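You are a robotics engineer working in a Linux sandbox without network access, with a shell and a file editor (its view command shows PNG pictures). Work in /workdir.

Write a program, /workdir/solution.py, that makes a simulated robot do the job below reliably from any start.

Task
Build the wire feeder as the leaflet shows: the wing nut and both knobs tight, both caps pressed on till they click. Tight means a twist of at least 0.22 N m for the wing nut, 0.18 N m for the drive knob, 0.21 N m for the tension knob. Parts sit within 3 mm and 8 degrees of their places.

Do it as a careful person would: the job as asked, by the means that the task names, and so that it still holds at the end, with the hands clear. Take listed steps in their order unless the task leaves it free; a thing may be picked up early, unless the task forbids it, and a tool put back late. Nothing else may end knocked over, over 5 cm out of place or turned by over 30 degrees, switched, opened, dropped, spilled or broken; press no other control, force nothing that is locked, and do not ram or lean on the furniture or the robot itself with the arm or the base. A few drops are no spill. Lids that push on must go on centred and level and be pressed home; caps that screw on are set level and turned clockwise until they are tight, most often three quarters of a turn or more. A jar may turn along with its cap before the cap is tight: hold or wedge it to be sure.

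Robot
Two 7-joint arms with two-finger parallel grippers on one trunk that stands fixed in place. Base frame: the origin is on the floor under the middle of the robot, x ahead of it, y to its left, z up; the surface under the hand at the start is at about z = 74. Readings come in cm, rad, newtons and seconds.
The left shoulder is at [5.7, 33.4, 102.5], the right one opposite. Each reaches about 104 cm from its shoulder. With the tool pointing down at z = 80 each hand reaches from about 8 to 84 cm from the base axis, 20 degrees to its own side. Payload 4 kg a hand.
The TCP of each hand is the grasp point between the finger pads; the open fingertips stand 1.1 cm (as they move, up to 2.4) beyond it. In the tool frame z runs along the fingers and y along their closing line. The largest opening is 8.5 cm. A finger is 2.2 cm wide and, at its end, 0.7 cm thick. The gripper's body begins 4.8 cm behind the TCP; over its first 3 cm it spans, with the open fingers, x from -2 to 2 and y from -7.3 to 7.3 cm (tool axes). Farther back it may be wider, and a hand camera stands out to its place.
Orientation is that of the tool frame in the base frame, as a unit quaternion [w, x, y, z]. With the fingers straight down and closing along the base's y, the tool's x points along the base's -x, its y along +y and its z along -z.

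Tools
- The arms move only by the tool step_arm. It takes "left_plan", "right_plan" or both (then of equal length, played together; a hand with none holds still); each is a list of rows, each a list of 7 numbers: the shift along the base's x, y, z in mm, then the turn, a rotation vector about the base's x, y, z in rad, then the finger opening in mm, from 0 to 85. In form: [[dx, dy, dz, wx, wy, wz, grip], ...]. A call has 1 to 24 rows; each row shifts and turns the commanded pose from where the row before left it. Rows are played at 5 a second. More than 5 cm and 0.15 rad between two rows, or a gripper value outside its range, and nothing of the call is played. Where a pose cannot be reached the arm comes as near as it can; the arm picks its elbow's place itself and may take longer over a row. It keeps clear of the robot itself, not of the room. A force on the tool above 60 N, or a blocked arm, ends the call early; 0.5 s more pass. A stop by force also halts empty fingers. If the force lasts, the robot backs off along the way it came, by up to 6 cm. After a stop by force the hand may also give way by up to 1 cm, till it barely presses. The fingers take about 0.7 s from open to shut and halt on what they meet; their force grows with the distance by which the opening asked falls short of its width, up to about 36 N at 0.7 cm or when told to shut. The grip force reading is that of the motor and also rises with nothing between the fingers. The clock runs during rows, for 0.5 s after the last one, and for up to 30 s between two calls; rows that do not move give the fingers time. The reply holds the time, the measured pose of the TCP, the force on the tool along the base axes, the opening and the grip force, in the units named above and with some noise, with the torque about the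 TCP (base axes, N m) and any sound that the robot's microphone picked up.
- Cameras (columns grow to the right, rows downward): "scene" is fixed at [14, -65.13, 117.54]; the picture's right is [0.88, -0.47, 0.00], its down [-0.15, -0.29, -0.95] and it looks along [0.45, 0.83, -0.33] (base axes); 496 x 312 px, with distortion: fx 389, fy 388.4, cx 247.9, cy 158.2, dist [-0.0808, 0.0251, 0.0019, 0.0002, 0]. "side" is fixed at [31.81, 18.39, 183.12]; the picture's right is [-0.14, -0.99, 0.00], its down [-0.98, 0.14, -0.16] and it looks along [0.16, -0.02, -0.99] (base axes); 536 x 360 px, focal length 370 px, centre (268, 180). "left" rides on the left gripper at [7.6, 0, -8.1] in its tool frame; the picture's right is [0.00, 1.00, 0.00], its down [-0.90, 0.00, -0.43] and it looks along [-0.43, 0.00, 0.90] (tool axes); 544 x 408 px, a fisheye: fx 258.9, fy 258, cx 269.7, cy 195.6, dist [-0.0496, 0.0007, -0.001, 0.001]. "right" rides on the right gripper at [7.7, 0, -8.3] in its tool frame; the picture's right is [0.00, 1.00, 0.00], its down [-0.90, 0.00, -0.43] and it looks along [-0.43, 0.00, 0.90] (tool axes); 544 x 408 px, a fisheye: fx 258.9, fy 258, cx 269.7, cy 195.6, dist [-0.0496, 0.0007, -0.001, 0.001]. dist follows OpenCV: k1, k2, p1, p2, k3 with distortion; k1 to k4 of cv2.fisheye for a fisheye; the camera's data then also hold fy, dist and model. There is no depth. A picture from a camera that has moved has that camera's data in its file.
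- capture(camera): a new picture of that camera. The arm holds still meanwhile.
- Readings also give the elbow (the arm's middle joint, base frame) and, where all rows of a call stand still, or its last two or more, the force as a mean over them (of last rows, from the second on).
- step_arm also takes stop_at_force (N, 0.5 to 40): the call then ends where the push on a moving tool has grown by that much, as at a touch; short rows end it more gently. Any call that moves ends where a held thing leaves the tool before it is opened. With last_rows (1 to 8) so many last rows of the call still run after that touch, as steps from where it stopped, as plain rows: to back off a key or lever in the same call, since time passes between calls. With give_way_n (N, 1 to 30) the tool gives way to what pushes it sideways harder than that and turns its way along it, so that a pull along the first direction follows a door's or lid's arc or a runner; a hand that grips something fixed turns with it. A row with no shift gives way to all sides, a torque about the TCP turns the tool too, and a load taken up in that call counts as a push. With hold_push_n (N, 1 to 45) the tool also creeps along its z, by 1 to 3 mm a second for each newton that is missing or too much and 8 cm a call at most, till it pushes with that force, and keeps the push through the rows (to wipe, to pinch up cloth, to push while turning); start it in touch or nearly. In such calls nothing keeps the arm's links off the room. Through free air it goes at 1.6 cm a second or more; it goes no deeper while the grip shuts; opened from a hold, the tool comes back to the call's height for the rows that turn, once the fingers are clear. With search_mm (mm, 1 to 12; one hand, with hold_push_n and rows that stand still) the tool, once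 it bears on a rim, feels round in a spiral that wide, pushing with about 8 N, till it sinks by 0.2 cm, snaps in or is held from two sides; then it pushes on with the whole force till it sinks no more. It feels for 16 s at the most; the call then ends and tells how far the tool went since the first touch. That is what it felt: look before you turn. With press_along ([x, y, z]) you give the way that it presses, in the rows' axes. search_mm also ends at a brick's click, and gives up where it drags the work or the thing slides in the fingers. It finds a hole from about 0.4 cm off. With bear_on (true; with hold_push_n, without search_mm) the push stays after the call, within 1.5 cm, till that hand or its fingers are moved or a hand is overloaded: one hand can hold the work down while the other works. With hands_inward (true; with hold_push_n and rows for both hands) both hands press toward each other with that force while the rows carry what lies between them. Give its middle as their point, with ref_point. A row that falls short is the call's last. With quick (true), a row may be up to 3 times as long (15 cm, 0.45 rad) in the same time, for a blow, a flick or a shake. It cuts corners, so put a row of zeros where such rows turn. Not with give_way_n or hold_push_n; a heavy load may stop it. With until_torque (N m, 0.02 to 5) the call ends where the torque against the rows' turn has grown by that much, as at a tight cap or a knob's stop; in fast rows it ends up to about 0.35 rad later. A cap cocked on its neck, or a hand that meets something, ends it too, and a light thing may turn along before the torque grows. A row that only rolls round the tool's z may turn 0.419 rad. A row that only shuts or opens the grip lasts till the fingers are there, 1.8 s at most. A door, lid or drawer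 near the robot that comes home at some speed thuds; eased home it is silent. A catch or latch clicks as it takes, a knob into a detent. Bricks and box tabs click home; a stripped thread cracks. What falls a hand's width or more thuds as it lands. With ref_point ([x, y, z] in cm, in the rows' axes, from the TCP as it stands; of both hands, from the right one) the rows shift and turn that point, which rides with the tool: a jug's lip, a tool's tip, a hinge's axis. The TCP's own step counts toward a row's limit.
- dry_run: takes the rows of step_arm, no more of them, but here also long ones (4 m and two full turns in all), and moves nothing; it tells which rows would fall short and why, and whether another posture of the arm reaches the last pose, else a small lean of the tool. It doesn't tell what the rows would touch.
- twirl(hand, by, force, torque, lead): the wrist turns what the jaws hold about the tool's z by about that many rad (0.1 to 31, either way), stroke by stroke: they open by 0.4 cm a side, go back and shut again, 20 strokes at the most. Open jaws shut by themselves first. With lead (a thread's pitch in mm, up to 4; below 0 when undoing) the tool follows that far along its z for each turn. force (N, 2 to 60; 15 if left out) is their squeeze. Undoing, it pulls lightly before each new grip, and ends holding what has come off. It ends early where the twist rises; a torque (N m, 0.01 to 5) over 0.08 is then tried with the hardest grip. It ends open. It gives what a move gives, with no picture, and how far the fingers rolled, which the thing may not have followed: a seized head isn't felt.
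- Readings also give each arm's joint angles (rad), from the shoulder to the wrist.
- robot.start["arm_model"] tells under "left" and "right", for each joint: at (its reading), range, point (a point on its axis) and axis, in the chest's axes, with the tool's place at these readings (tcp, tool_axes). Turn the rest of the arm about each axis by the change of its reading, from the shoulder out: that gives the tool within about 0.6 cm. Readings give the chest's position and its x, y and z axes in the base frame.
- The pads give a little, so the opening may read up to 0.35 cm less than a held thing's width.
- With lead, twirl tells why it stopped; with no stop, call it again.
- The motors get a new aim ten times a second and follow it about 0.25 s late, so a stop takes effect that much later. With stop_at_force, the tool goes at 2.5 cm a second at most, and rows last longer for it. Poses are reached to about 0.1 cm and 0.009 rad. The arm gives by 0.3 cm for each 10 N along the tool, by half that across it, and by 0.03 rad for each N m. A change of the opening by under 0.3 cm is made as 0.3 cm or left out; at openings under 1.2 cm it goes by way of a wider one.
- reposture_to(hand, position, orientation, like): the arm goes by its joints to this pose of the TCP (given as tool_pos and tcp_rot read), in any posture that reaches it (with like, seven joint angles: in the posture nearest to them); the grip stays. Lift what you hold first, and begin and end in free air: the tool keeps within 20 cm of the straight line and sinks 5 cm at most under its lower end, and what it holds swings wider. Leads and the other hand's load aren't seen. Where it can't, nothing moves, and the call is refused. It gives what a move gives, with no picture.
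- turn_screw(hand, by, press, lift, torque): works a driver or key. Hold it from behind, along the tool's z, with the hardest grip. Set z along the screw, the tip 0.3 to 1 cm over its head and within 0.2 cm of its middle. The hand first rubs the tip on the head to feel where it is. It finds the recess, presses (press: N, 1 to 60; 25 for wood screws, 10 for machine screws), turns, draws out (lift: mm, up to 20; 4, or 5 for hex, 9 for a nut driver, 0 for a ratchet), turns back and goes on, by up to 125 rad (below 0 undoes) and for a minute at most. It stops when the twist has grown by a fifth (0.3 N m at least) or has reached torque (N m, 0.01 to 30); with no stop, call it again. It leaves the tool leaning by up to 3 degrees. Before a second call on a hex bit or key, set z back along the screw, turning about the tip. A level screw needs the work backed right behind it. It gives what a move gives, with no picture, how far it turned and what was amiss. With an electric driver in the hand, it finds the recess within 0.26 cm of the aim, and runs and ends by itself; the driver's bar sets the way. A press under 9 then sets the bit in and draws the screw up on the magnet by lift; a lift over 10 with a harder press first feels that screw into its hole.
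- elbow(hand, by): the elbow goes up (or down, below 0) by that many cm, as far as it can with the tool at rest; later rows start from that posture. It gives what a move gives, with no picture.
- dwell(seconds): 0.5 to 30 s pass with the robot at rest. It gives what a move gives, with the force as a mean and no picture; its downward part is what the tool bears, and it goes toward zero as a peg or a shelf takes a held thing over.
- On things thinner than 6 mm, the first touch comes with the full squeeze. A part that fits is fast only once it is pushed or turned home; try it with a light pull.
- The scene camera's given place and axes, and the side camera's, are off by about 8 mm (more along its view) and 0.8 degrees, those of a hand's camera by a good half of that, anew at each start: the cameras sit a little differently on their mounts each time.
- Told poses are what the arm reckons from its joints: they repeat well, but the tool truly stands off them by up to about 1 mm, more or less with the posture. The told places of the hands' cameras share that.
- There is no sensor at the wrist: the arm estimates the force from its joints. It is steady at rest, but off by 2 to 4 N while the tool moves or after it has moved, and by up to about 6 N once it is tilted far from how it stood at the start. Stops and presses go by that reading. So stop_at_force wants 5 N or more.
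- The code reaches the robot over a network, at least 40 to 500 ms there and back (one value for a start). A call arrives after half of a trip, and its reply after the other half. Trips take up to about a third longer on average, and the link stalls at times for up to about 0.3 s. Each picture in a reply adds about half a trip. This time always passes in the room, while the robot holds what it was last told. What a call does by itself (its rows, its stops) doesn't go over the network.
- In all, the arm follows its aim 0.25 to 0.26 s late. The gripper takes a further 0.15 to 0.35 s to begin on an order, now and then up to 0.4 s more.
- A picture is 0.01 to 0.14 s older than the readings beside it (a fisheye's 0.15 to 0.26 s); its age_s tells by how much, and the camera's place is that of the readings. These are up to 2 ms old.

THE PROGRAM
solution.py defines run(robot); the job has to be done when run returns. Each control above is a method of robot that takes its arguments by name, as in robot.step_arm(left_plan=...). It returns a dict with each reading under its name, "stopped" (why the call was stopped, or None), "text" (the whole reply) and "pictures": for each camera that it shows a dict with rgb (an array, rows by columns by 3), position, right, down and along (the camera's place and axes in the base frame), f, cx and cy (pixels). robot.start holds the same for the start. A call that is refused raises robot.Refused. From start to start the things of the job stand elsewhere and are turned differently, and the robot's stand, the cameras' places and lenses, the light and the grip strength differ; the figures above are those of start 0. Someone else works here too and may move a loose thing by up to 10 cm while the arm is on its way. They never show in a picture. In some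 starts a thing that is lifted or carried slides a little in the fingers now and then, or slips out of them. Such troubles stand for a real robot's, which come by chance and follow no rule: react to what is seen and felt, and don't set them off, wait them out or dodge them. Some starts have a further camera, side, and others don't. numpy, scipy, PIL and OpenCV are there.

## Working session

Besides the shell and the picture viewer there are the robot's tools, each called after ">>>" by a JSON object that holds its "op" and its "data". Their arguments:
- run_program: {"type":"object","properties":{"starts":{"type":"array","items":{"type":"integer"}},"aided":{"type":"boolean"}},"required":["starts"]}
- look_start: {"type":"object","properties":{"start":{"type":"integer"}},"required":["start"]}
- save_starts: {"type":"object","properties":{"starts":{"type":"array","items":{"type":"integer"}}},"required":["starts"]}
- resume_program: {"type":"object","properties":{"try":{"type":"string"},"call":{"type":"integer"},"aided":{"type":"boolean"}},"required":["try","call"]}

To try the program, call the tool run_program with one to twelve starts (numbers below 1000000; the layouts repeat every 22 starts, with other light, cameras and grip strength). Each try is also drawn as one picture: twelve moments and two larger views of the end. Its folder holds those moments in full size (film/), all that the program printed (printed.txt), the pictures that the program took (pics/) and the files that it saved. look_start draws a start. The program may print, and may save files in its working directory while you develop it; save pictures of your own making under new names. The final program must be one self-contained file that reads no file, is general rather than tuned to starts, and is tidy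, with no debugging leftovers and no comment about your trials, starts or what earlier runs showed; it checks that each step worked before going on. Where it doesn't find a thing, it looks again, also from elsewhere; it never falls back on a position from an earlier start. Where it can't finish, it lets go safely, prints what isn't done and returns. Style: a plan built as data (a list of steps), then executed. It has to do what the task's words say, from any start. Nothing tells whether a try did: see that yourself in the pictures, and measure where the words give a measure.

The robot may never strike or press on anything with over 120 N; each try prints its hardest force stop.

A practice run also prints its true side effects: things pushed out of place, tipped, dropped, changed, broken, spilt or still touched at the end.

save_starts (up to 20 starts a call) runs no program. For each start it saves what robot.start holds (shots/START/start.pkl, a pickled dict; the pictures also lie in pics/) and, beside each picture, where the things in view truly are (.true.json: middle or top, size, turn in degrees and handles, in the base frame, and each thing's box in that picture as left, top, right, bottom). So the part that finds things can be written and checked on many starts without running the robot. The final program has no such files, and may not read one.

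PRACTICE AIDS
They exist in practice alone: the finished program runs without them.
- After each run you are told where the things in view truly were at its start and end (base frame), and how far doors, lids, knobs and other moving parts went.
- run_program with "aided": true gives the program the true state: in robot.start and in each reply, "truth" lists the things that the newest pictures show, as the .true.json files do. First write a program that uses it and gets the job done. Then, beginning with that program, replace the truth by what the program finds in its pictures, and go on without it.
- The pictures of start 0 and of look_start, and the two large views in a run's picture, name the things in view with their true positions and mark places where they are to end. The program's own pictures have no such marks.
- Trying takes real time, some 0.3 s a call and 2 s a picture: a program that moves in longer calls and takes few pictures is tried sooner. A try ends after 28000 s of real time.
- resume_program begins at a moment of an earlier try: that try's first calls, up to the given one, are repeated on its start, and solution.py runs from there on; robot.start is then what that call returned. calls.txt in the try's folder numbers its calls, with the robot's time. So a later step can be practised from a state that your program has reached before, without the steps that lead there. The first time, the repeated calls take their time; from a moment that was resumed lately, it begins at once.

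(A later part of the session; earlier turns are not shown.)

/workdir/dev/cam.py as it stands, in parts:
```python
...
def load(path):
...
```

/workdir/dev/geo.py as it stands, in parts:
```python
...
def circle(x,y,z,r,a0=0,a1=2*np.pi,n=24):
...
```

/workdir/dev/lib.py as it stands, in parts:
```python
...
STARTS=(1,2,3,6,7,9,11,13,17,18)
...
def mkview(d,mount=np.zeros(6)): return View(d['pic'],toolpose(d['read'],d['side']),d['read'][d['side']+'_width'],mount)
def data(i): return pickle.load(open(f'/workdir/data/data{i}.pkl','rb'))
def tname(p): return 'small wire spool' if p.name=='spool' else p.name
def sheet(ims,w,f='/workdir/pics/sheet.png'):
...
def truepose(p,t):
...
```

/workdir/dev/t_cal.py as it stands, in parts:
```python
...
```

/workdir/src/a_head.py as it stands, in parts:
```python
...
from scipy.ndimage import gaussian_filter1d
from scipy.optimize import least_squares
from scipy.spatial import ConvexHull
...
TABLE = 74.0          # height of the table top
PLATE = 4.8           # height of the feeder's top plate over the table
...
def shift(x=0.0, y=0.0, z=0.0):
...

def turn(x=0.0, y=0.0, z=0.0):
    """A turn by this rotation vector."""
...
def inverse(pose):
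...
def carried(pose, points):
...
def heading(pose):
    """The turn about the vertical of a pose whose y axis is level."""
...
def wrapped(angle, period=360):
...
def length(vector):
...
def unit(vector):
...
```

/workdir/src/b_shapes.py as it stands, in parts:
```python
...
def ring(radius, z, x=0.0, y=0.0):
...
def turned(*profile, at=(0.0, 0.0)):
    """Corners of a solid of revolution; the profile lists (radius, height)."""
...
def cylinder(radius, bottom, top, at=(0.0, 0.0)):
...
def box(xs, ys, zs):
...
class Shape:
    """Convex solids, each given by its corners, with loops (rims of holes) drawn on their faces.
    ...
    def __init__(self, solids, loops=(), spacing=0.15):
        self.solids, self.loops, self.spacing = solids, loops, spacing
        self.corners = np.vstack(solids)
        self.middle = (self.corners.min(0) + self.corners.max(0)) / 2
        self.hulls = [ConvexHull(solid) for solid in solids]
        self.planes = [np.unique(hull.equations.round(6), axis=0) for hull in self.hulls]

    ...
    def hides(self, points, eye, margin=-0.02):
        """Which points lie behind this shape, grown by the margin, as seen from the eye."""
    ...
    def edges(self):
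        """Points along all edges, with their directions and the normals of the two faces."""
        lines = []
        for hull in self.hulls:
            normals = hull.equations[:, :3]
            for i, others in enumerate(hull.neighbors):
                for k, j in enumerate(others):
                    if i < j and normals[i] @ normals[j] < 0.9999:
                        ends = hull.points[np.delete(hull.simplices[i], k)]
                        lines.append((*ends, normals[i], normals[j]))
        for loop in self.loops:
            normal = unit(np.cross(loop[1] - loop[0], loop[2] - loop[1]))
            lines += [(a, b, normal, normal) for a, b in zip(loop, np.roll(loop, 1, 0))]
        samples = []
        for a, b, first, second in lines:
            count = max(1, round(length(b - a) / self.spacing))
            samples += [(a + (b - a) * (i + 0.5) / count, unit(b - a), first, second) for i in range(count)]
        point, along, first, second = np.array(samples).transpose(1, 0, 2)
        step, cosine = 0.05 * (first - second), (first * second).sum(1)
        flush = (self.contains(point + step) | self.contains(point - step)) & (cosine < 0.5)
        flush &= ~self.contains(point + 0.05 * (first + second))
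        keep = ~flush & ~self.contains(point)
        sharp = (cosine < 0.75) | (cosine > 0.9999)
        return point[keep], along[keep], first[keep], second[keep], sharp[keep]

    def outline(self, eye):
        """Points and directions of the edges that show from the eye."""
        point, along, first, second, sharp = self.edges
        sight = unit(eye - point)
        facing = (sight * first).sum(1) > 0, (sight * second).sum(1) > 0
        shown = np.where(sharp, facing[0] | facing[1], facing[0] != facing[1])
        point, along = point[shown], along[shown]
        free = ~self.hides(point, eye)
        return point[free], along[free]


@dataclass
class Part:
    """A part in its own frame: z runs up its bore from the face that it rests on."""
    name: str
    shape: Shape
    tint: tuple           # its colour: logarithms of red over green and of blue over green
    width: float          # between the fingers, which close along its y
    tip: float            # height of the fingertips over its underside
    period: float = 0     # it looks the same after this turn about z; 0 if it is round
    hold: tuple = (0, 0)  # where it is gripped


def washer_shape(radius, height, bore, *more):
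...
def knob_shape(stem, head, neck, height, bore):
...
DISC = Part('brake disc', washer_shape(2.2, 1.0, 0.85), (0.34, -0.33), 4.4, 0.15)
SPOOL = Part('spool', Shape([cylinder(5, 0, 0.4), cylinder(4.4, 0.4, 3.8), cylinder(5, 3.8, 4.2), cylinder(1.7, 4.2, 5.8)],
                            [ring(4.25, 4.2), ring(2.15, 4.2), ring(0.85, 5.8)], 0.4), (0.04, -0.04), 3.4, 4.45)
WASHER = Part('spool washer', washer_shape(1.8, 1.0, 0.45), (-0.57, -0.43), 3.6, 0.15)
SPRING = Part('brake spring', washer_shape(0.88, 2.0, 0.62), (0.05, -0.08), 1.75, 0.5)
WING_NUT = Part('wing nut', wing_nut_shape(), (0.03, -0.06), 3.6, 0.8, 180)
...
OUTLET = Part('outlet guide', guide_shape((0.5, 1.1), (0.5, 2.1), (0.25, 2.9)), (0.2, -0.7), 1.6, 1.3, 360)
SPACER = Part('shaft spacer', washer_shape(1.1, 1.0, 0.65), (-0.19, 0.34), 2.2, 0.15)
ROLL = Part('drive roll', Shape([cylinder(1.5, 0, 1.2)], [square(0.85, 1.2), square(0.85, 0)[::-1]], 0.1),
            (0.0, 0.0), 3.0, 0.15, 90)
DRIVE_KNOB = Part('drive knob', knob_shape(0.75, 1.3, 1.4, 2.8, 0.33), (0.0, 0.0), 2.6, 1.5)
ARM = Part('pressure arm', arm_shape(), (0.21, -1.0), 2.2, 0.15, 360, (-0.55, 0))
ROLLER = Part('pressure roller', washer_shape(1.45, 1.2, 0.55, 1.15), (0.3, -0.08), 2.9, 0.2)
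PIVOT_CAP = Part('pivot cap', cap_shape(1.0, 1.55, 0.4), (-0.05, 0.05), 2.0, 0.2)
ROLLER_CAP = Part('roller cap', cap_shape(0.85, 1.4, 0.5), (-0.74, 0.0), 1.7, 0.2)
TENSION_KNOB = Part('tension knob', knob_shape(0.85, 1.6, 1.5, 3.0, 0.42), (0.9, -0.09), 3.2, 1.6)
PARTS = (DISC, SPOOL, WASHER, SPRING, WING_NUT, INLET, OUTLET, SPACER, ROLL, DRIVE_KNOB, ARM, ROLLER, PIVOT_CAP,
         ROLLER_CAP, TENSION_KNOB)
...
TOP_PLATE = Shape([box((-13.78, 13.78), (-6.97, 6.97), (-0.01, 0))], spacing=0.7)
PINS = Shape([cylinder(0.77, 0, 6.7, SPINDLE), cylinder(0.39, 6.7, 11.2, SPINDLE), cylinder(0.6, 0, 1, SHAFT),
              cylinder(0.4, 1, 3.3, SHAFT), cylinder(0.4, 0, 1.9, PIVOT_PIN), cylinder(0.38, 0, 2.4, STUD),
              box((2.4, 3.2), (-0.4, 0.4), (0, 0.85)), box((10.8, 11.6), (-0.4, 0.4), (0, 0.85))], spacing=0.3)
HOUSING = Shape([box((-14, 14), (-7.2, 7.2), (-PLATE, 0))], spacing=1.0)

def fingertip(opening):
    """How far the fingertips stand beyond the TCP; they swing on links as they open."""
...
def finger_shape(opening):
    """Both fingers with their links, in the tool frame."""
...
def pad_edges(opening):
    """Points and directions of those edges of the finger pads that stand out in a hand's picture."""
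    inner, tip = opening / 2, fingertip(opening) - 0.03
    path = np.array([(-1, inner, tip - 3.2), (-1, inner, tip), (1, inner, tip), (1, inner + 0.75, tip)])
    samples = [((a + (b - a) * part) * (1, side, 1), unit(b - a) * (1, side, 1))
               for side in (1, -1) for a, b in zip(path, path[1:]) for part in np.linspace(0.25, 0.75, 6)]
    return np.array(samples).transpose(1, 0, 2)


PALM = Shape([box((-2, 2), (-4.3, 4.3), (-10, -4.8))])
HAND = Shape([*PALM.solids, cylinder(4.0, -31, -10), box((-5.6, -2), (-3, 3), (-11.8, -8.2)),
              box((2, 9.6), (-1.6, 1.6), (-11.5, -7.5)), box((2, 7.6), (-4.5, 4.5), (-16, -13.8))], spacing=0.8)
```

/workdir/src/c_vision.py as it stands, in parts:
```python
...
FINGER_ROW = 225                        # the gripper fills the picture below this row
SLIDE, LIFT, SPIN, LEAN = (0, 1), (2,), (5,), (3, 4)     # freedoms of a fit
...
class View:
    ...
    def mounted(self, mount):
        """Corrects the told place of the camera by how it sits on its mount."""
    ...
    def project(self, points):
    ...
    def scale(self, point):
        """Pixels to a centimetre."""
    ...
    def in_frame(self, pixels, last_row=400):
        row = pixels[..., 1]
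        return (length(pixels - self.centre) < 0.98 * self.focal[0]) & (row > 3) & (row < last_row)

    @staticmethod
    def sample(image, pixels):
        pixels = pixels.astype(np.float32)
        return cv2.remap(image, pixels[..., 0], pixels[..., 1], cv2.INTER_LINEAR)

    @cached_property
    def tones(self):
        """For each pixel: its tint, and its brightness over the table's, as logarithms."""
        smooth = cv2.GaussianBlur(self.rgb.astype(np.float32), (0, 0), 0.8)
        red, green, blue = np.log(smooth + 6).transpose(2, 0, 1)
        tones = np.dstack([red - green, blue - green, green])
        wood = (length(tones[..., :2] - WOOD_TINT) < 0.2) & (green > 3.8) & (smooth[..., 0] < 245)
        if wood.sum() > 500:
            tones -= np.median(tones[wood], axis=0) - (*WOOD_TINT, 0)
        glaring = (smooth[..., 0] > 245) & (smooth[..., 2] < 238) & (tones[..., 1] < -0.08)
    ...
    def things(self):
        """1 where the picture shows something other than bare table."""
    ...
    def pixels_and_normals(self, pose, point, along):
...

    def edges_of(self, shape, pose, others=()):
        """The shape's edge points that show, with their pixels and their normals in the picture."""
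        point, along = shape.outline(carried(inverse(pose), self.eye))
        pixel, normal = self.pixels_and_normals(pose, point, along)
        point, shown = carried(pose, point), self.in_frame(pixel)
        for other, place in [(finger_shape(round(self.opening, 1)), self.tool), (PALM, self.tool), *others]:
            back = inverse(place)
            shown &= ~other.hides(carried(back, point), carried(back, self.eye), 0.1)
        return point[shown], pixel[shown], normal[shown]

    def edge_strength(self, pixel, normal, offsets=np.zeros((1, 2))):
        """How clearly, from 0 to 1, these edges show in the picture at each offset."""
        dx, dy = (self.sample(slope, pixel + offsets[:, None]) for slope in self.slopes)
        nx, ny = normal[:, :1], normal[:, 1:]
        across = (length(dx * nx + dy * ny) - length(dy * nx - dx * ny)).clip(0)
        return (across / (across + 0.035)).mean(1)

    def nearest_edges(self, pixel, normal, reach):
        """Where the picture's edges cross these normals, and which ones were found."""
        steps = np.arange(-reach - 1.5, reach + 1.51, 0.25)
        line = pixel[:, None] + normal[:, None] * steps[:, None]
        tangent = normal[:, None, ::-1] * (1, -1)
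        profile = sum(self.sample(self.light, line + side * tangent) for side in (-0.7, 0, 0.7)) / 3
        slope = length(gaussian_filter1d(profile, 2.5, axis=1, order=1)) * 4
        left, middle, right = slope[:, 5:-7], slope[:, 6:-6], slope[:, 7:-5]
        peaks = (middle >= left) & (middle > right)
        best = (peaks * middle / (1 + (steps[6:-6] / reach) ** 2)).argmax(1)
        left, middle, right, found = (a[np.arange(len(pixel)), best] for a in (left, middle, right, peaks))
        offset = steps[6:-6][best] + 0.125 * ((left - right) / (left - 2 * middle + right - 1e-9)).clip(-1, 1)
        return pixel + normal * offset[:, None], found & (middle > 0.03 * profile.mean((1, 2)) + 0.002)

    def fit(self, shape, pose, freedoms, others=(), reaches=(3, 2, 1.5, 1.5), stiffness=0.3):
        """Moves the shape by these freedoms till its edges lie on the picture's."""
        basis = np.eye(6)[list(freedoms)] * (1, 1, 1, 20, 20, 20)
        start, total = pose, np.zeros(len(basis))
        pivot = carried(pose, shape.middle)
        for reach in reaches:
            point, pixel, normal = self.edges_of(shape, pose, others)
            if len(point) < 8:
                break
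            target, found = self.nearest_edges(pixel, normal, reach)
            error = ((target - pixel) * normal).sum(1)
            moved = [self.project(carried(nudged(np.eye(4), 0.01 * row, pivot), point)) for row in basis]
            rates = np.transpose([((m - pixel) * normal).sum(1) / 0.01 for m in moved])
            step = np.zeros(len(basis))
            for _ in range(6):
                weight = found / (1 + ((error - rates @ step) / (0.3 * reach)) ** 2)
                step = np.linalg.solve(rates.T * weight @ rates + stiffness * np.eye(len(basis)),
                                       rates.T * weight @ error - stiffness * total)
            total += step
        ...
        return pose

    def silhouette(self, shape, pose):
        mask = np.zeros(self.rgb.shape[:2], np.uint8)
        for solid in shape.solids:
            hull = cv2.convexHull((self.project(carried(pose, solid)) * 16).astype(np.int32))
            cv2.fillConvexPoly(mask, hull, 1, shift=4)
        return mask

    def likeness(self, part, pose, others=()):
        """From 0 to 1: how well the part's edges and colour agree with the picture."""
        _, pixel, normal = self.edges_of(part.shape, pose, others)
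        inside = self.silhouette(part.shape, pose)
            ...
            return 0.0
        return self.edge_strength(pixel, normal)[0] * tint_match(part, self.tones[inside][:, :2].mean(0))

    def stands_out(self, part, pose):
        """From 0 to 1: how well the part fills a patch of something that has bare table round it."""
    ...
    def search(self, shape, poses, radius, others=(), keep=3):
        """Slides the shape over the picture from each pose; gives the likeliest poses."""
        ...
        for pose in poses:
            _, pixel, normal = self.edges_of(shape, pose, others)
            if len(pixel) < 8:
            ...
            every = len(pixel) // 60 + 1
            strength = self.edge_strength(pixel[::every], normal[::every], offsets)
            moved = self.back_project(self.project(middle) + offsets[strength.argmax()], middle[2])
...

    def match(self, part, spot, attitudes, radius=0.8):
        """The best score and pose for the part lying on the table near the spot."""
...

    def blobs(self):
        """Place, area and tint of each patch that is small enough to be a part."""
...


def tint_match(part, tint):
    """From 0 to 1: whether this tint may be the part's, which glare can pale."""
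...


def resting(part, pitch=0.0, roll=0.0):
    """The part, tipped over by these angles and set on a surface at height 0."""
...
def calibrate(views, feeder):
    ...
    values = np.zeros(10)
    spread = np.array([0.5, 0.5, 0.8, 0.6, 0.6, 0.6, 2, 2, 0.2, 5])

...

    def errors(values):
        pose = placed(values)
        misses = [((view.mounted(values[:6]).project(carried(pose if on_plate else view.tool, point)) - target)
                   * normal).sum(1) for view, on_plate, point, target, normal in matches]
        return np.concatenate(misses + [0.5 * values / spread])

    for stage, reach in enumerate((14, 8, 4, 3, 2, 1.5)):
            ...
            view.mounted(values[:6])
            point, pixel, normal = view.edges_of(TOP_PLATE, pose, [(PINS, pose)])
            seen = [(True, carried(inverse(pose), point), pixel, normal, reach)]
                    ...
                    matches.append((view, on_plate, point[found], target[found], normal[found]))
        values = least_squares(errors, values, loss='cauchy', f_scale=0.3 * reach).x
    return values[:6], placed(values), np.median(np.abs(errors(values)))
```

```bash
cd /workdir; python3 - <<'EOF'
s=open('src/c_vision.py').read()
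s=s.replace('''        misses = [((view.mounted(values[:6]).project(carried(pose if on_plate else view.tool, point)) - target)
                   * normal).sum(1) for view, on_plate, point, target, normal in matches]
        return np.concatenate(misses + [0.5 * values / spread])
''','''        misses = np.concatenate([
            ((view.mounted(values[:6]).project(carried(pose if on_plate else view.tool, point)) - target) * normal).sum(1)
            for view, on_plate, point, target, normal in matches]) / (0.3 * reach)
        return np.r_[np.sign(misses) * np.sqrt(np.log1p(misses ** 2)), values / spread]
''')
s=s.replace("values = least_squares(errors, values, loss='cauchy', f_scale=0.3 * reach).x","values = least_squares(errors, values, x_scale=spread, ftol=1e-4).x")
s=s.replace("spread = np.array([0.5, 0.5, 0.8, 0.6, 0.6, 0.6, 2, 2, 0.2, 5])","spread = np.array([0.3, 0.3, 0.4, 0.3, 0.3, 0.3, 1, 1, 0.02, 2])")
open('src/c_vision.py','w').write(s)
s=open('src/b_shapes.py').read()
s=s.replace("fingertip(opening) - 0.03","fingertip(opening) - 0.06")
s=s.replace("washer_shape(1.8, 1.0, 0.45)","washer_shape(1.8, 1.0, 0.48)").replace("washer_shape(0.88, 2.0, 0.62)","washer_shape(0.86, 2.0, 0.67)")
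s=s.replace("washer_shape(1.45, 1.2, 0.55, 1.15)","washer_shape(1.45, 1.2, 0.57, 1.19)").replace("knob_shape(0.75, 1.3, 1.4, 2.8, 0.33)","knob_shape(0.72, 1.3, 1.4, 2.8, 0.37)")
s=s.replace("knob_shape(0.85, 1.6, 1.5, 3.0, 0.42)","knob_shape(0.85, 1.6, 1.55, 3.0, 0.45)").replace("washer_shape(1.1, 1.0, 0.65)","washer_shape(1.1, 1.0, 0.66)")
s=s.replace("Shape([cylinder(1.5, 0, 1.2)], [square","Shape([turned((1.48, 0), (1.48, 1.1), (1.42, 1.2))], [square")
s=s.replace("""cylinder(4.4, 0.4, 3.8), cylinder(5, 3.8, 4.2), cylinder(1.7, 4.2, 5.8)],
                            [ring(4.25, 4.2), ring(2.15, 4.2),""","""cylinder(4.4, 0.4, 4), cylinder(5, 4, 4.4), cylinder(1.7, 4.4, 5.8)],
                            [ring(4.2, 4.4), ring(2.2, 4.4),""").replace("3.4, 4.45)","3.4, 4.65)")
open('src/b_shapes.py','w').write(s)
EOF
python3 dev/t_cal.py; python3 dev/t_dim.py
```

```text
[-0.02  0.02 -0.01  0.02  0.55  0.26  0.33 -0.8  -0.29 -0.21  0.78]
[0.06 0.1  0.04 0.09 0.07 0.93 0.94 0.57 0.91 0.88 0.61]
[0.15 0.25 0.12 0.21 0.71 2.28 2.25 2.6  2.23 1.9  2.35]
60 [81.31 -0.01 -0.  ] [0.05 0.09 0.09]
92 [87.56  0.   -0.  ] [1.45 0.09 0.09]
drive knob r0.4 z2.8: f-0.00 n+0.03 s+0.01; r0.7 z0.0: n-0.05; r1.3 z1.4: n-0.02 s+0.01; r1.3 z2.8: f-0.02 n-0.02 s+0.03
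brake disc r0.8 z1.0: f+0.03 n+0.02 s+0.02; r2.2 z0.0: n+0.01 s+0.02; r2.2 z1.0: f+0.01 n-0.00 s+0.02
spool r0.8 z5.8: f+0.03 n-0.02 s-0.00; r1.7 z4.4: n+0.01 s-0.00; r1.7 z5.8: f-0.01 n-0.09 s+0.02; r2.2 z4.4: f+0.05 n-0.01 s+0.01; r4.2 z4.4: f+0.08 n-0.01 s+0.01; r4.4 z0.4: n-0.02; r5.0 z0.0: n+0.00 s+0.01; r5.0 z0.4: n+0.06 s+0.03; r5.0 z4.0: n-0.01 s+0.02; r5.0 z4.4: f+0.07 n+0.02 s+0.03
spool washer r0.5 z1.0: f+0.01 n+0.02 s+0.01; r1.8 z0.0: n+0.01 s+0.02; r1.8 z1.0: f-0.01 n-0.02 s-0.02
drive roll r0.5 z1.2: f+0.02 n-0.00 s+0.01; r1.4 z1.2: f-0.00 n+0.01 s-0.01; r1.5 z0.0: n-0.02 s-0.00; r1.5 z1.1: f-0.02 s-0.05
brake spring r0.7 z2.0: f-0.01 n-0.00 s+0.01; r0.9 z0.0: n-0.05 s-0.01; r0.9 z2.0: f-0.03 n-0.02 s-0.02
pressure roller r0.6 z1.2: f+0.01 n+0.02 s+0.01; r1.2 z1.2: f+0.00 n+0.00 s+0.00; r1.4 z0.0: n+0.01 s+0.00; r1.4 z1.2: f+0.00 n-0.03 s+0.02
roller cap r0.8 z0.0: n+0.03 s+0.02; r0.8 z1.0: f+0.04 s+0.03
tension knob r0.4 z3.0: f-0.00 n+0.03 s+0.02; r1.6 z1.5: n-0.05 s-0.00; r1.6 z3.0: f+0.00 n+0.01 s+0.00
shaft spacer r0.7 z1.0: f+0.01 n+0.02 s+0.02; r1.1 z0.0: n-0.00 s-0.00; r1.1 z1.0: f-0.02 n-0.03 s-0.01
pivot cap r1.0 z0.0: n+0.02 s+0.01; r1.0 z1.2: f+0.04 s+0.02
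```

```bash
cd /workdir; sed -i 's/fingertip(opening) - 0.06/fingertip(opening)/' src/b_shapes.py; cut -c1-260 runs/008_start0/printed.txt | tail -28; python3 - <<'EOF'
import pickle
D=pickle.load(open('/workdir/data/data2.pkl','rb')); print(D[5]['read']['text']); print({k:v for k,v in D[5]['pic'].items() if k!='rgb'})
s=pickle.load(open('/workdir/shots/0/start.pkl','rb')); print(s['arm_model']['left'])
EOF
```

```text
174.2 turn [57.04, 21.57, 92.26] F [-1.5, 0.2, 4.1] T [-0.01, -0.02, 0.16] w 3.61 35.8 j7 -0.901
  truth wing nut [57.0, 21.5, 90.3] -46.0 0
176.2 turn [57.03, 21.55, 92.24] F [3.6, -1.0, 4.3] T [-0.02, 0.4, 0.18] w 3.61 36.3 j7 -0.215
  truth wing nut [57.0, 21.5, 90.3] -91.0 0
178.3 turn [57.02, 21.52, 92.22] F [-0.8, -1.6, 3.5] T [-0.01, 0.03, 0.07] w 3.61 36.0 j7 0.471
  truth wing nut [57.0, 21.5, 90.3] -136.0 0
180.3 turn [56.99, 21.52, 92.21] F [0.0, -0.7, 3.4] T [-0.17, 0.12, 0.15] w 3.61 35.6 j7 1.154
  truth wing nut [57.0, 21.5, 90.3] 179.0 0
214.3 twirl [56.98, 21.57, 92.07] F [-0.6, -0.4, -0.3] T [0.07, -0.04, 0.19] w 5.37 0.2 j7 1.154 fingers rolled: 6.283 strokes: 4
strokes: 4
  truth wing nut [57.0, 21.5, 90.2] 180.0 0
  truth brake spring [57.1, 21.5, 87.6] 2.0 0
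249.6 twirl [56.97, 21.47, 92.02] F [-0.2, 1.1, 0.7] T [-0.12, -0.05, 0.17] w 5.37 0.0 j7 1.148 fingers rolled: 6.283 strokes: 4
strokes: 4
  truth wing nut [57.0, 21.5, 90.0] 180.0 0
  truth brake spring [57.1, 21.5, 87.6] 2.0 0
284.4 twirl [56.96, 21.54, 91.9] F [-0.9, 0.6, 1.4] T [-0.07, -0.04, 0.15] w 5.37 0.1 j7 1.134 fingers rolled: 6.283 strokes: 4
strokes: 4
  truth wing nut [57.0, 21.5, 89.9] -180.0 0
  truth brake spring [57.1, 21.5, 87.6] 2.0 0
319.7 twirl [56.94, 21.59, 91.77] F [-1.0, 0.6, 0.8] T [-0.05, -0.13, 0.14] w 5.37 0.0 j7 1.141 fingers rolled: 6.283 strokes: 4
strokes: 4
  truth wing nut [57.0, 21.5, 89.8] 180.0 0
  truth brake spring [57.1, 21.5, 87.6] 2.0 0
355.9 twirl [56.94, 21.64, 91.6] F [-0.1, 0.5, 0.1] T [-0.09, 0.04, 0.07] w 5.37 0.1 j7 1.143 fingers rolled: 6.283 strokes: 4
strokes: 4
  truth wing nut [57.0, 21.5, 89.7] 179.0 0
  truth brake spring [57.1, 21.5, 87.6] 2.0 0
clock: 31.5
left_tool_pos: [35.98, 42.06, 102.02]
left_tcp_rot: [-0.002, -0.344, 0.939, 0.0]
left_ft_force: [0.2, -0.5, 1.1]
left_wrist_torque: [0.13, 0.12, 0.15]
left_width: 8.53
left_grip_force: 0.1
left_joint angles: [-1.311, 0.166, -1.143, 1.869, 0.161, 1.21, 2.555]
left_elbow: [6.8, 39.41, 144.09]
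right_tool_pos: [48.01, -11.94, 97.93]
right_tcp_rot: [-0.001, 0.001, 1.0, -0.002]
right_ft_force: [-0.7, -0.6, -1.9]
right_wrist_torque: [0.02, -0.16, 0.06]
right_width: 8.53
right_grip_force: 0.0
right_joint angles: [0.131, 0.494, -0.518, 1.497, 0.255, 1.22, 2.454]
right_elbow: [25.6, -30.99, 139.7]
right joints allow a turn about the tool's z of: [6.283, -1.396]
chest position: [0.01, -0.0, 102.49]
chest axes: [[1.0, 0.0, -0.0001], [0.0, 1.0, 0.0], [0.0001, 0.0, 1.0]]
{'position': array([ 40.22, -11.92, 106.19]), 'right': array([-6.0e-04,  1.0e+00, -3.4e-03]), 'down': array([0.9017, 0.0021, 0.4324]), 'along': array([ 0.4324, -0.0028, -0.9017]), 'f': 258.9, 'cx': 269.7, 'cy': 195.6, 'fy': 258.0, 'dist': array([-0.0496,  0.0007, -0.001 ,  0.001 ]), 'model': 'fisheye', 'age_s': 0.188}
{'at': [-0.68574, 0.31643, -0.9519, 1.64532, 0.26634, 1.31737, 2.8304], 'range': [[-3.05433, 3.05433], [-2.19911, 2.19911], [-3.05433, 3.05433], [0.03491, 2.53073], [-3.05433, 3.05433], [-2.04204, 2.04204], [-3.05433, 3.05433]], 'point': [[6.0, 33.0, -12.84], [5.66, 33.42, 0.0], [10.32, 38.06, 19.99], [15.24, 41.6, 40.15], [34.31, 34.85, 35.08], [44.07, 31.71, 32.43], [44.07, 31.71, 15.68]], 'axis': [[0.0, 0.0, -1.0], [-0.6332, 0.774, 0.0], [0.2409, 0.1971, 0.9503], [0.2318, 0.9392, -0.2535], [0.9219, -0.2952, -0.2508], [0.3053, 0.9523, 0.0014], [0.0003, 0.0014, -1.0]], 'slides': [False, False, False, False, False, False, False], 'tcp': [44.08, 31.73, 1.48], 'tool_axes': [[-1.0, -0.0009, -0.0003], [-0.0009, 1.0, 0.0014], [0.0003, 0.0014, -1.0]]}
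```

```bash
cd /workdir; python3 - <<'EOF'
s=open('src/b_shapes.py').read()
a=s.index('    @cached_property\n    def edges'); b=s.index('        step, cosine')
s=s[:a]+'''    def along_lines(self, lines):
        samples = []
        for a, b, *normals in lines:
            count = max(1, round(length(b - a) / self.spacing))
            samples += [(a + (b - a) * (i + 0.5) / count, unit(b - a), *normals) for i in range(count)]
        return np.array(samples).reshape(-1, 4, 3)

    @cached_property
    def wires(self):
        """For each solid: points along its edges, with their directions and the normals of the two faces."""
        wires = []
        for hull in self.hulls:
            normals = hull.equations[:, :3]
            wires.append(self.along_lines([(*hull.points[np.delete(hull.simplices[i], k)], normals[i], normals[j])
                                           for i, others in enumerate(hull.neighbors) for k, j in enumerate(others)
                                           if i < j and normals[i] @ normals[j] < 0.9999]))
        return wires

    @cached_property
    def skins(self):
        """For each solid: its corners and points along its edges."""
        return [np.vstack([solid, wire[:, 0]]) if len(solid) < 30 else solid for solid, wire in zip(self.solids, self.wires)]

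    @cached_property
    def edges(self):
        """The wires that lie on the outside and the loops, with marks for sharp edges and for loops."""
        lines = []
        for loop in self.loops:
            normal = unit(np.cross(loop[1] - loop[0], loop[2] - loop[1]))
            lines += [(a, b, normal, normal) for a, b in zip(loop, np.roll(loop, 1, 0))]
        point, along, first, second = np.vstack([*self.wires, self.along_lines(lines)]).transpose(1, 0, 2)
'''+s[b:]
s=s.replace('''        sharp = (cosine < 0.75) | (cosine > 0.9999)
        return point[keep], along[keep], first[keep], second[keep], sharp[keep]
''','''        return point[keep], along[keep], first[keep], second[keep], cosine[keep] < 0.75, cosine[keep] > 0.9999
''')
a=s.index('    def outline'); b=s.index('@dataclass')
s=s[:a]+'''    def outline(self, eye):
        """Points and directions of the edges that show from the eye, and which of them belong to loops."""
        point, along, first, second, sharp, looped = self.edges
        sight = eye - point
        facing = (sight * first).sum(1) > 0, (sight * second).sum(1) > 0
        shown = np.flatnonzero(np.where(sharp | looped, facing[0] | facing[1], facing[0] != facing[1]))
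        shown = shown[~self.hides(point[shown], eye)]
        return point[shown], along[shown], looped[shown]


'''+s[b:]
s=s.replace("@dataclass\nclass Part","@dataclass(eq=False)\nclass Part")
s=s.replace("    hold: tuple = (0, 0)  # where it is gripped","    holds: tuple = (0,)   # places along its x where it may be gripped, the best first")
s=s.replace("360, (-0.55, 0))","360, (-0.5, -8.5))")
s=s.replace("cylinder(4.0, -31, -10)","box((-4, 4), (-4, 4), (-31, -10))")
s=s.replace("spacing=0.8)","spacing=1.0)")
open('src/b_shapes.py','w').write(s)

s=open('src/c_vision.py').read()
a=s.index('    def edges_of'); b=s.index('    def nearest_edges')
s=s[:a]+'''    def edges_of(self, shape, pose, others=()):
        """The shape's edge points that show, with their pixels, their normals in the picture and their loop marks."""
        point, along, looped = shape.outline(carried(inverse(pose), self.eye))
        pixel, normal = self.pixels_and_normals(pose, point, along)
        point, shown = carried(pose, point), self.in_frame(pixel)
        for other, place in [(finger_shape(round(self.opening, 1)), self.tool), (PALM, self.tool), *others]:
            back = inverse(place)
            shown &= ~other.hides(carried(back, point), carried(back, self.eye), 0.1)
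        return point[shown], pixel[shown], normal[shown], looped[shown]

    def edge_strength(self, pixel, normal, offsets=np.zeros((1, 2))):
        """How clearly, from 0 to 1, each of these edge points shows in the picture at each offset."""
        dx, dy = (self.sample(slope, pixel + offsets[:, None]) for slope in self.slopes)
        nx, ny = normal[:, :1], normal[:, 1:]
        across = (length(dx * nx + dy * ny) - length(dy * nx - dx * ny)).clip(0)
        return across / (across + 0.035)

'''+s[b:]
s=s.replace("point, pixel, normal = self.edges_of(shape, pose, others)","point, pixel, normal, _ = self.edges_of(shape, pose, others)")
s=s.replace("point, pixel, normal = view.edges_of(TOP","point, pixel, normal, _ = view.edges_of(TOP")
s=s.replace("_, pixel, normal = self.edges_of(part.shape, pose, others)","_, pixel, normal, looped = self.edges_of(part.shape, pose, others)")
s=s.replace("_, pixel, normal = self.edges_of(shape, pose, others)","_, pixel, normal, _ = self.edges_of(shape, pose, others)")
s=s.replace("normal[::every], offsets)","normal[::every], offsets).mean(1)")
s=s.replace('''        return self.edge_strength(pixel, normal)[0] * tint_match(part, self.tones[inside][:, :2].mean(0))
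''','''        strength = self.edge_strength(pixel, normal)[0]
        clarity = np.sqrt(strength.mean() * strength[looped if looped.sum() > 8 else slice(None)].mean())
        return clarity * tint_match(part, self.tones[inside][:, :2].mean(0))
''')
s=s.replace('''        for solid in shape.solids:
            hull = cv2.convexHull((self.project(carried(pose, solid)) * 16)''','''        for skin in shape.skins:
            hull = cv2.convexHull((self.project(carried(pose, skin)) * 16)''')
a=s.index('    def match'); b=s.index('    def blobs')
s=s[:a]+'''    def score(self, part, pose):
        return self.likeness(part, pose) * self.stands_out(part, pose)

    def best_fit(self, part, poses, radius):
        """The best score and pose for a loose part within the radius of one of these poses."""
        spins = part.period or poses[0][2, 2] < 0.99
        fits = [self.fit(part.shape, pose, SLIDE + SPIN if spins else SLIDE)
                for pose in self.search(part.shape, poses, radius)]
        return best_of((self.score(part, pose), pose) for pose in fits)

    def match(self, part, spot, attitudes, radius=1.0):
        """The best score and pose for the part lying on the table near the spot, turned any way."""
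        results = []
        for attitude in attitudes:
            period = part.period if abs(attitude[2, 2]) > 0.99 else 360
            poses = [turn(z=yaw) @ attitude for yaw in np.arange(0, period or 1, min(15, 80 / part.shape.size[0]))]
            poses = [shift(*spot[:2] - carried(pose, part.shape.middle)[:2], TABLE) @ pose for pose in poses]
            results.append(self.best_fit(part, poses, radius))
        return best_of(results)

'''+s[b:]
s=s.replace('''def tint_match''','''def best_of(results):
    return max(results, key=lambda result: result[0], default=(0.0, None))


def tint_match''')
open('src/c_vision.py','w').write(s)
s=open('src/b_shapes.py').read()
s=s.replace("        self.hulls = [","        self.size = np.sort(np.ptp(self.corners, axis=0))[::-1]\n        self.hulls = [")
open('src/b_shapes.py','w').write(s)
EOF
cat > src/d_bench.py <<'EOF'

# ---------------------------------------------------------------- the bench

CELL = 0.3            # of the map of the table
SURE = 0.3            # the least score at which a part counts as seen


def attitudes(part):
    """The ways in which the part is looked for."""
    return [resting(part), resting(part, -90)] if part is WING_NUT else [resting(part)]


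def middle_of(part, pose):
    return carried(pose, part.shape.middle)


class Bench:
    """What is known of the table: the feeder, the loose and the fitted parts, and where it is bare."""

    def __init__(self):
        x, y = np.meshgrid(np.arange(12, 110, CELL), np.arange(-70, 70, CELL), indexing='ij')
        self.cells = np.dstack([x, y, np.full_like(x, TABLE)])
        self.bare = np.zeros(x.shape, bool)
        self.gap = np.zeros(x.shape, np.float32)     # distance to what is neither bare nor known; below 0 within it
        self.feeder = None
        self.loose, self.fitted = {}, {}

    def cell_of(self, points):
        return (points[..., 1::-1] - self.cells[0, 0, 1::-1]) / CELL

    def assembly(self, feeder):
        """Shapes and poses of the pins and the fitted parts, with the feeder at this pose."""
        return [(PINS, feeder)] + [(part.shape, feeder @ seat) for part, seat in self.fitted.items()]

    def bodies(self):
        loose = [(part.shape, pose) for part, pose in self.loose.items()]
        return [(HOUSING, self.feeder), *self.assembly(self.feeder), *loose]

    def find_feeder(self, views):
        """The rough pose of the top plate, which may be off by half a turn; None if it does not show."""
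        votes = np.zeros(self.bare.shape)
        for view in views:
            pixel = view.project(self.cells + (0, 0, PLATE))
            tones = view.sample(view.tones, pixel)
            pale = (length(tones[..., :2]) < 0.17) & (tones[..., 2] > -0.25)
            votes += view.in_frame(pixel, FINGER_ROW) * np.where(pale, 1, -1)
        plate = cv2.morphologyEx((votes > 0).astype(np.uint8), cv2.MORPH_OPEN, np.ones((7, 7)))
        found = []
        for contour in cv2.findContours(plate, cv2.RETR_EXTERNAL, cv2.CHAIN_APPROX_SIMPLE)[0]:
            corners = cv2.boxPoints(cv2.minAreaRect(contour))[:, ::-1] * CELL + self.cells[0, 0, :2]
            short, long = sorted(np.diff(corners[:3], axis=0), key=length)
            pose = shift(*corners.mean(0), TABLE + PLATE) @ turn(z=np.degrees(np.arctan2(long[1], long[0])))
            found.append((4 - length([length(long), length(short)] - TOP_PLATE.size[:2]), pose))
        margin, pose = best_of(found)
        return pose if margin > 0 else None

    def map(self, views, centre=None, radius=16):
        """Notes where these views show bare table and where something unknown."""
        area = np.ones_like(self.bare) if centre is None else length(self.cells[..., :2] - centre[:2]) < radius
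        cells = self.cells[area]
        seen, bare = np.zeros((2, len(cells)), bool)
        for view in views:
            known = cv2.dilate(np.max([view.silhouette(*body) for body in self.bodies()], axis=0), np.ones((7, 7)))
            pixel = view.project(cells)
            valid = view.in_frame(pixel, FINGER_ROW)
            column, row = pixel[valid].round().astype(int).T
            seen[valid] |= known[row, column] == 0
            bare[valid] |= view.things[row, column] == 0
        self.bare[area] = bare | (self.bare[area] & ~seen)
        covered = np.zeros(self.bare.shape, np.uint8)
        for shape, pose in self.bodies():
            for solid in shape.solids:
                cv2.fillConvexPoly(covered, cv2.convexHull(self.cell_of(carried(pose, solid)).round().astype(np.int32)), 1)
        self.bare |= cv2.dilate(covered, np.ones((5, 5))) > 0
        other = cv2.morphologyEx((~self.bare).astype(np.uint8), cv2.MORPH_OPEN, np.ones((3, 3)))
        self.gap = (cv2.distanceTransform(1 - other, cv2.DIST_L2, 5) - cv2.distanceTransform(other, cv2.DIST_L2, 5)) * CELL

    def sight(self, views, parts):
        """Tells the patches in these views apart; gives the poses of those of the parts that were found."""
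        patches = []
        blobs = [(view, *blob) for view in views for blob in view.blobs()]
        for blob in sorted(blobs, key=lambda blob: -blob[0].scale(blob[1])):
            near = [patch for patch in patches if length(patch[0][1] - blob[1]) < 1.2 + 0.3 * np.sqrt(patch[0][2])]
            if near:
                near[0].append(blob)
            else:
                patches.append([blob])
        scores, poses = np.zeros((len(parts), len(patches))), {}
        for i, part in enumerate(parts):
            for j, patch in enumerate(patches):
                alike = [(view, spot) for view, spot, area, tint in patch
                         if 0.3 < area / part.shape.size[:2].prod() < 2 and tint_match(part, tint) > 0.15]
                if alike:
                    scores[i, j], poses[i, j] = self.agreed(part, alike[:3])
        scores[scores < 0.8 * SURE] = 0
        return {parts[i]: poses[i, j] for i, j in zip(*linear_sum_assignment(-scores)) if scores[i, j]}

    @staticmethod
    def agreed(part, sightings):
        """Score and pose of the part from the first view, checked in the others."""
        view, spot = sightings[0]
        score, pose = view.match(part, spot, attitudes(part), 0.8 + 0.15 * part.shape.size[0])
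        if score < 0.5 * SURE or len(sightings) == 1:
            return 0.8 * score, pose
        checks = []
        for view, _ in sightings[1:]:
            again = view.fit(part.shape, pose, SLIDE, reaches=(4, 2, 1.5))
            checks.append(view.score(part, again) / (1 + (length(again[:3, 3] - pose[:3, 3]) / 0.5) ** 2))
        return (score + np.mean(checks)) / 2, pose

    def columns(self):
        """Each known solid as an upright column: its middle, radius, side planes and top."""
        for shape, pose in self.bodies():
            for solid in shape.solids:
                points = carried(pose, solid)
                middle = points[:, :2].mean(0)
                yield middle, length(points[:, :2] - middle).max(), ConvexHull(points[:, :2]).equations, points[:, 2].max()


class Room:
    """A snapshot of the bench that tells how near points come to the things on it."""

    def __init__(self, bench):
        self.bench, self.columns = bench, list(bench.columns())

    def neighbours(self, points, within):
        """For each thing: the points' level distances from it and their heights over it."""
        cell = self.bench.cell_of(points).round().astype(int).clip(0, np.array(self.bench.gap.shape[::-1]) - 1)
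        gap = self.bench.gap[cell[:, 1], cell[:, 0]]
        yield gap, points[:, 2] - TABLE - np.clip(3.5 - 2.2 * gap, 3.5, 15)      # the wider, the taller it may be
        low, high = points[:, :2].min(0) - within, points[:, :2].max(0) + within
        for middle, radius, sides, top in self.columns:
            if (middle + radius > low).all() and (middle - radius < high).all():
                near = points[length(points[:, :2] - middle) < radius + within]
                yield (near[:, :2] @ sides[:, :2].T + sides[:, 2]).max(1), near[:, 2] - top

    def clearance(self, points, enough):
        """The least level distance to anything that is as high as the points."""
        if points[:, 2].min() < TABLE:
            return -1.0
        return min(distance[height < 0.1].min(initial=enough) for distance, height in self.neighbours(points, enough))

    def lift(self, points, margin):
        """How far the points have to rise to pass over everything with this margin."""
        lowest = min(height[distance < margin].min(initial=np.inf) for distance, height in self.neighbours(points, margin))
        return margin - min(lowest, points[:, 2].min() - TABLE)

EOF
sed -i 's/from scipy.optimize import least_squares/from scipy.optimize import least_squares, linear_sum_assignment/' src/a_head.py
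cat > dev/t_survey.py <<'EOF'
exec(open('/workdir/dev/lib.py').read())
cal=pickle.load(open('/workdir/data/cal.pkl','rb')); ims=[]; S={}
for i in STARTS:
    D=data(i); T={}
    for d in D[:8]:
        for t in d['truth']: T[t['name']]=t
    t0=time.time(); B=Bench(); f=B.find_feeder([mkview(d) for d in D if d['tag']=='survey']); F=cal[i,'left'][1]
    V=[mkview(d,cal[i,d['side']][0]) for d in D if d['tag']=='survey']; t1=time.time()
    B.feeder=F; log=[]; ag=B.agreed
    def agreed(p,s): r=ag(p,s); log.append((p,r[0],s[0][1])); return r
    B.agreed=agreed; B.loose=B.sight(V,PARTS); t2=time.time(); B.map(V); t3=time.time()
    bad=[(p.name,None if p not in B.loose else middle_of(p,B.loose[p])-T[tname(p)]['centre']) for p in PARTS if p not in B.loose or length(middle_of(p,B.loose[p])-T[tname(p)]['centre'])>.4 or (p.period and abs(wrapped(heading(B.loose[p])-heading(truepose(p,T[tname(p)])),90 if p is ROLL else 360))>10)]
    for p in PARTS:
        c=np.array(T[tname(p)]['centre'])
        S.setdefault(p.name,[]).append([max([s for q,s,x in log if q is p and (length((x-c)[:2])<2.5)==k],default=0) for k in(True,False)])
    print(i,f[:2,3]-F[:2,3],round(wrapped(heading(f)+90,180),1),len(log),np.round([t1-t0,t2-t1,t3-t2],1),bad)
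    im=np.dstack([np.clip(128+B.gap*12,0,255)*(B.gap>0)+(B.gap<=0)*30]*3).astype(np.uint8)
    for p,P in B.loose.items(): cv2.circle(im,tuple(B.cell_of(middle_of(p,P)).astype(int)),4,(0,0,255),-1)
    ims.append(im[::-1,::-1][:,40:-30])
for n,s in S.items(): s=np.array(s); print(n.ljust(16),s[:,0].min().round(2),s[:,1].max().round(2),(s[:,0]-s[:,1]).min().round(2))
sheet(ims,4)
EOF
python3 dev/t_survey.py
```

```text
1 [-0.12 -0.22] 0.0 121 [0.3 6.6 0.2] []
2 [-0.09  0.28] 0.0 116 [0.3 5.7 0.1] []
3 [-0.07 -0.09] 0.0 100 [0.3 5.  0.1] [('pressure arm', None)]
6 [-0.03  0.25] 0.0 116 [0.3 5.6 0.1] [('spool', None)]
7 [-0.08 -0.11] 0.0 109 [0.3 5.4 0.1] [('outlet guide', array([0.21, 0.37, 0.  ]))]
9 [-0.07  0.09] 0.0 86 [0.3 4.2 0.1] []
11 [-0.11  0.14] 0.0 107 [0.3 5.5 0.1] []
13 [-0.02 -0.05] 0.0 98 [0.3 5.1 0.1] []
17 [ 0.07 -0.1 ] 0.0 101 [0.3 4.4 0.1] [('pressure arm', None)]
18 [-0.15  0.32] 0.0 94 [0.3 4.7 0.1] [('brake spring', array([-0.23, -0.34,  0.  ]))]
brake disc       0.5 0.26 0.24
spool            0.0 0.07 -0.06
spool washer     0.69 0.07 0.65
brake spring     0.38 0.37 0.04
wing nut         0.35 0.29 0.15
inlet guide      0.36 0.26 0.13
outlet guide     0.36 0.31 0.04
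shaft spacer     0.63 0.21 0.42
drive roll       0.49 0.3 0.24
drive knob       0.42 0.47 0.0
pressure arm     0.0 0.3 0.0
pressure roller  0.49 0.48 0.02
pivot cap        0.45 0.41 0.15
roller cap       0.61 0.0 0.61
tension knob     0.65 0.2 0.5
```

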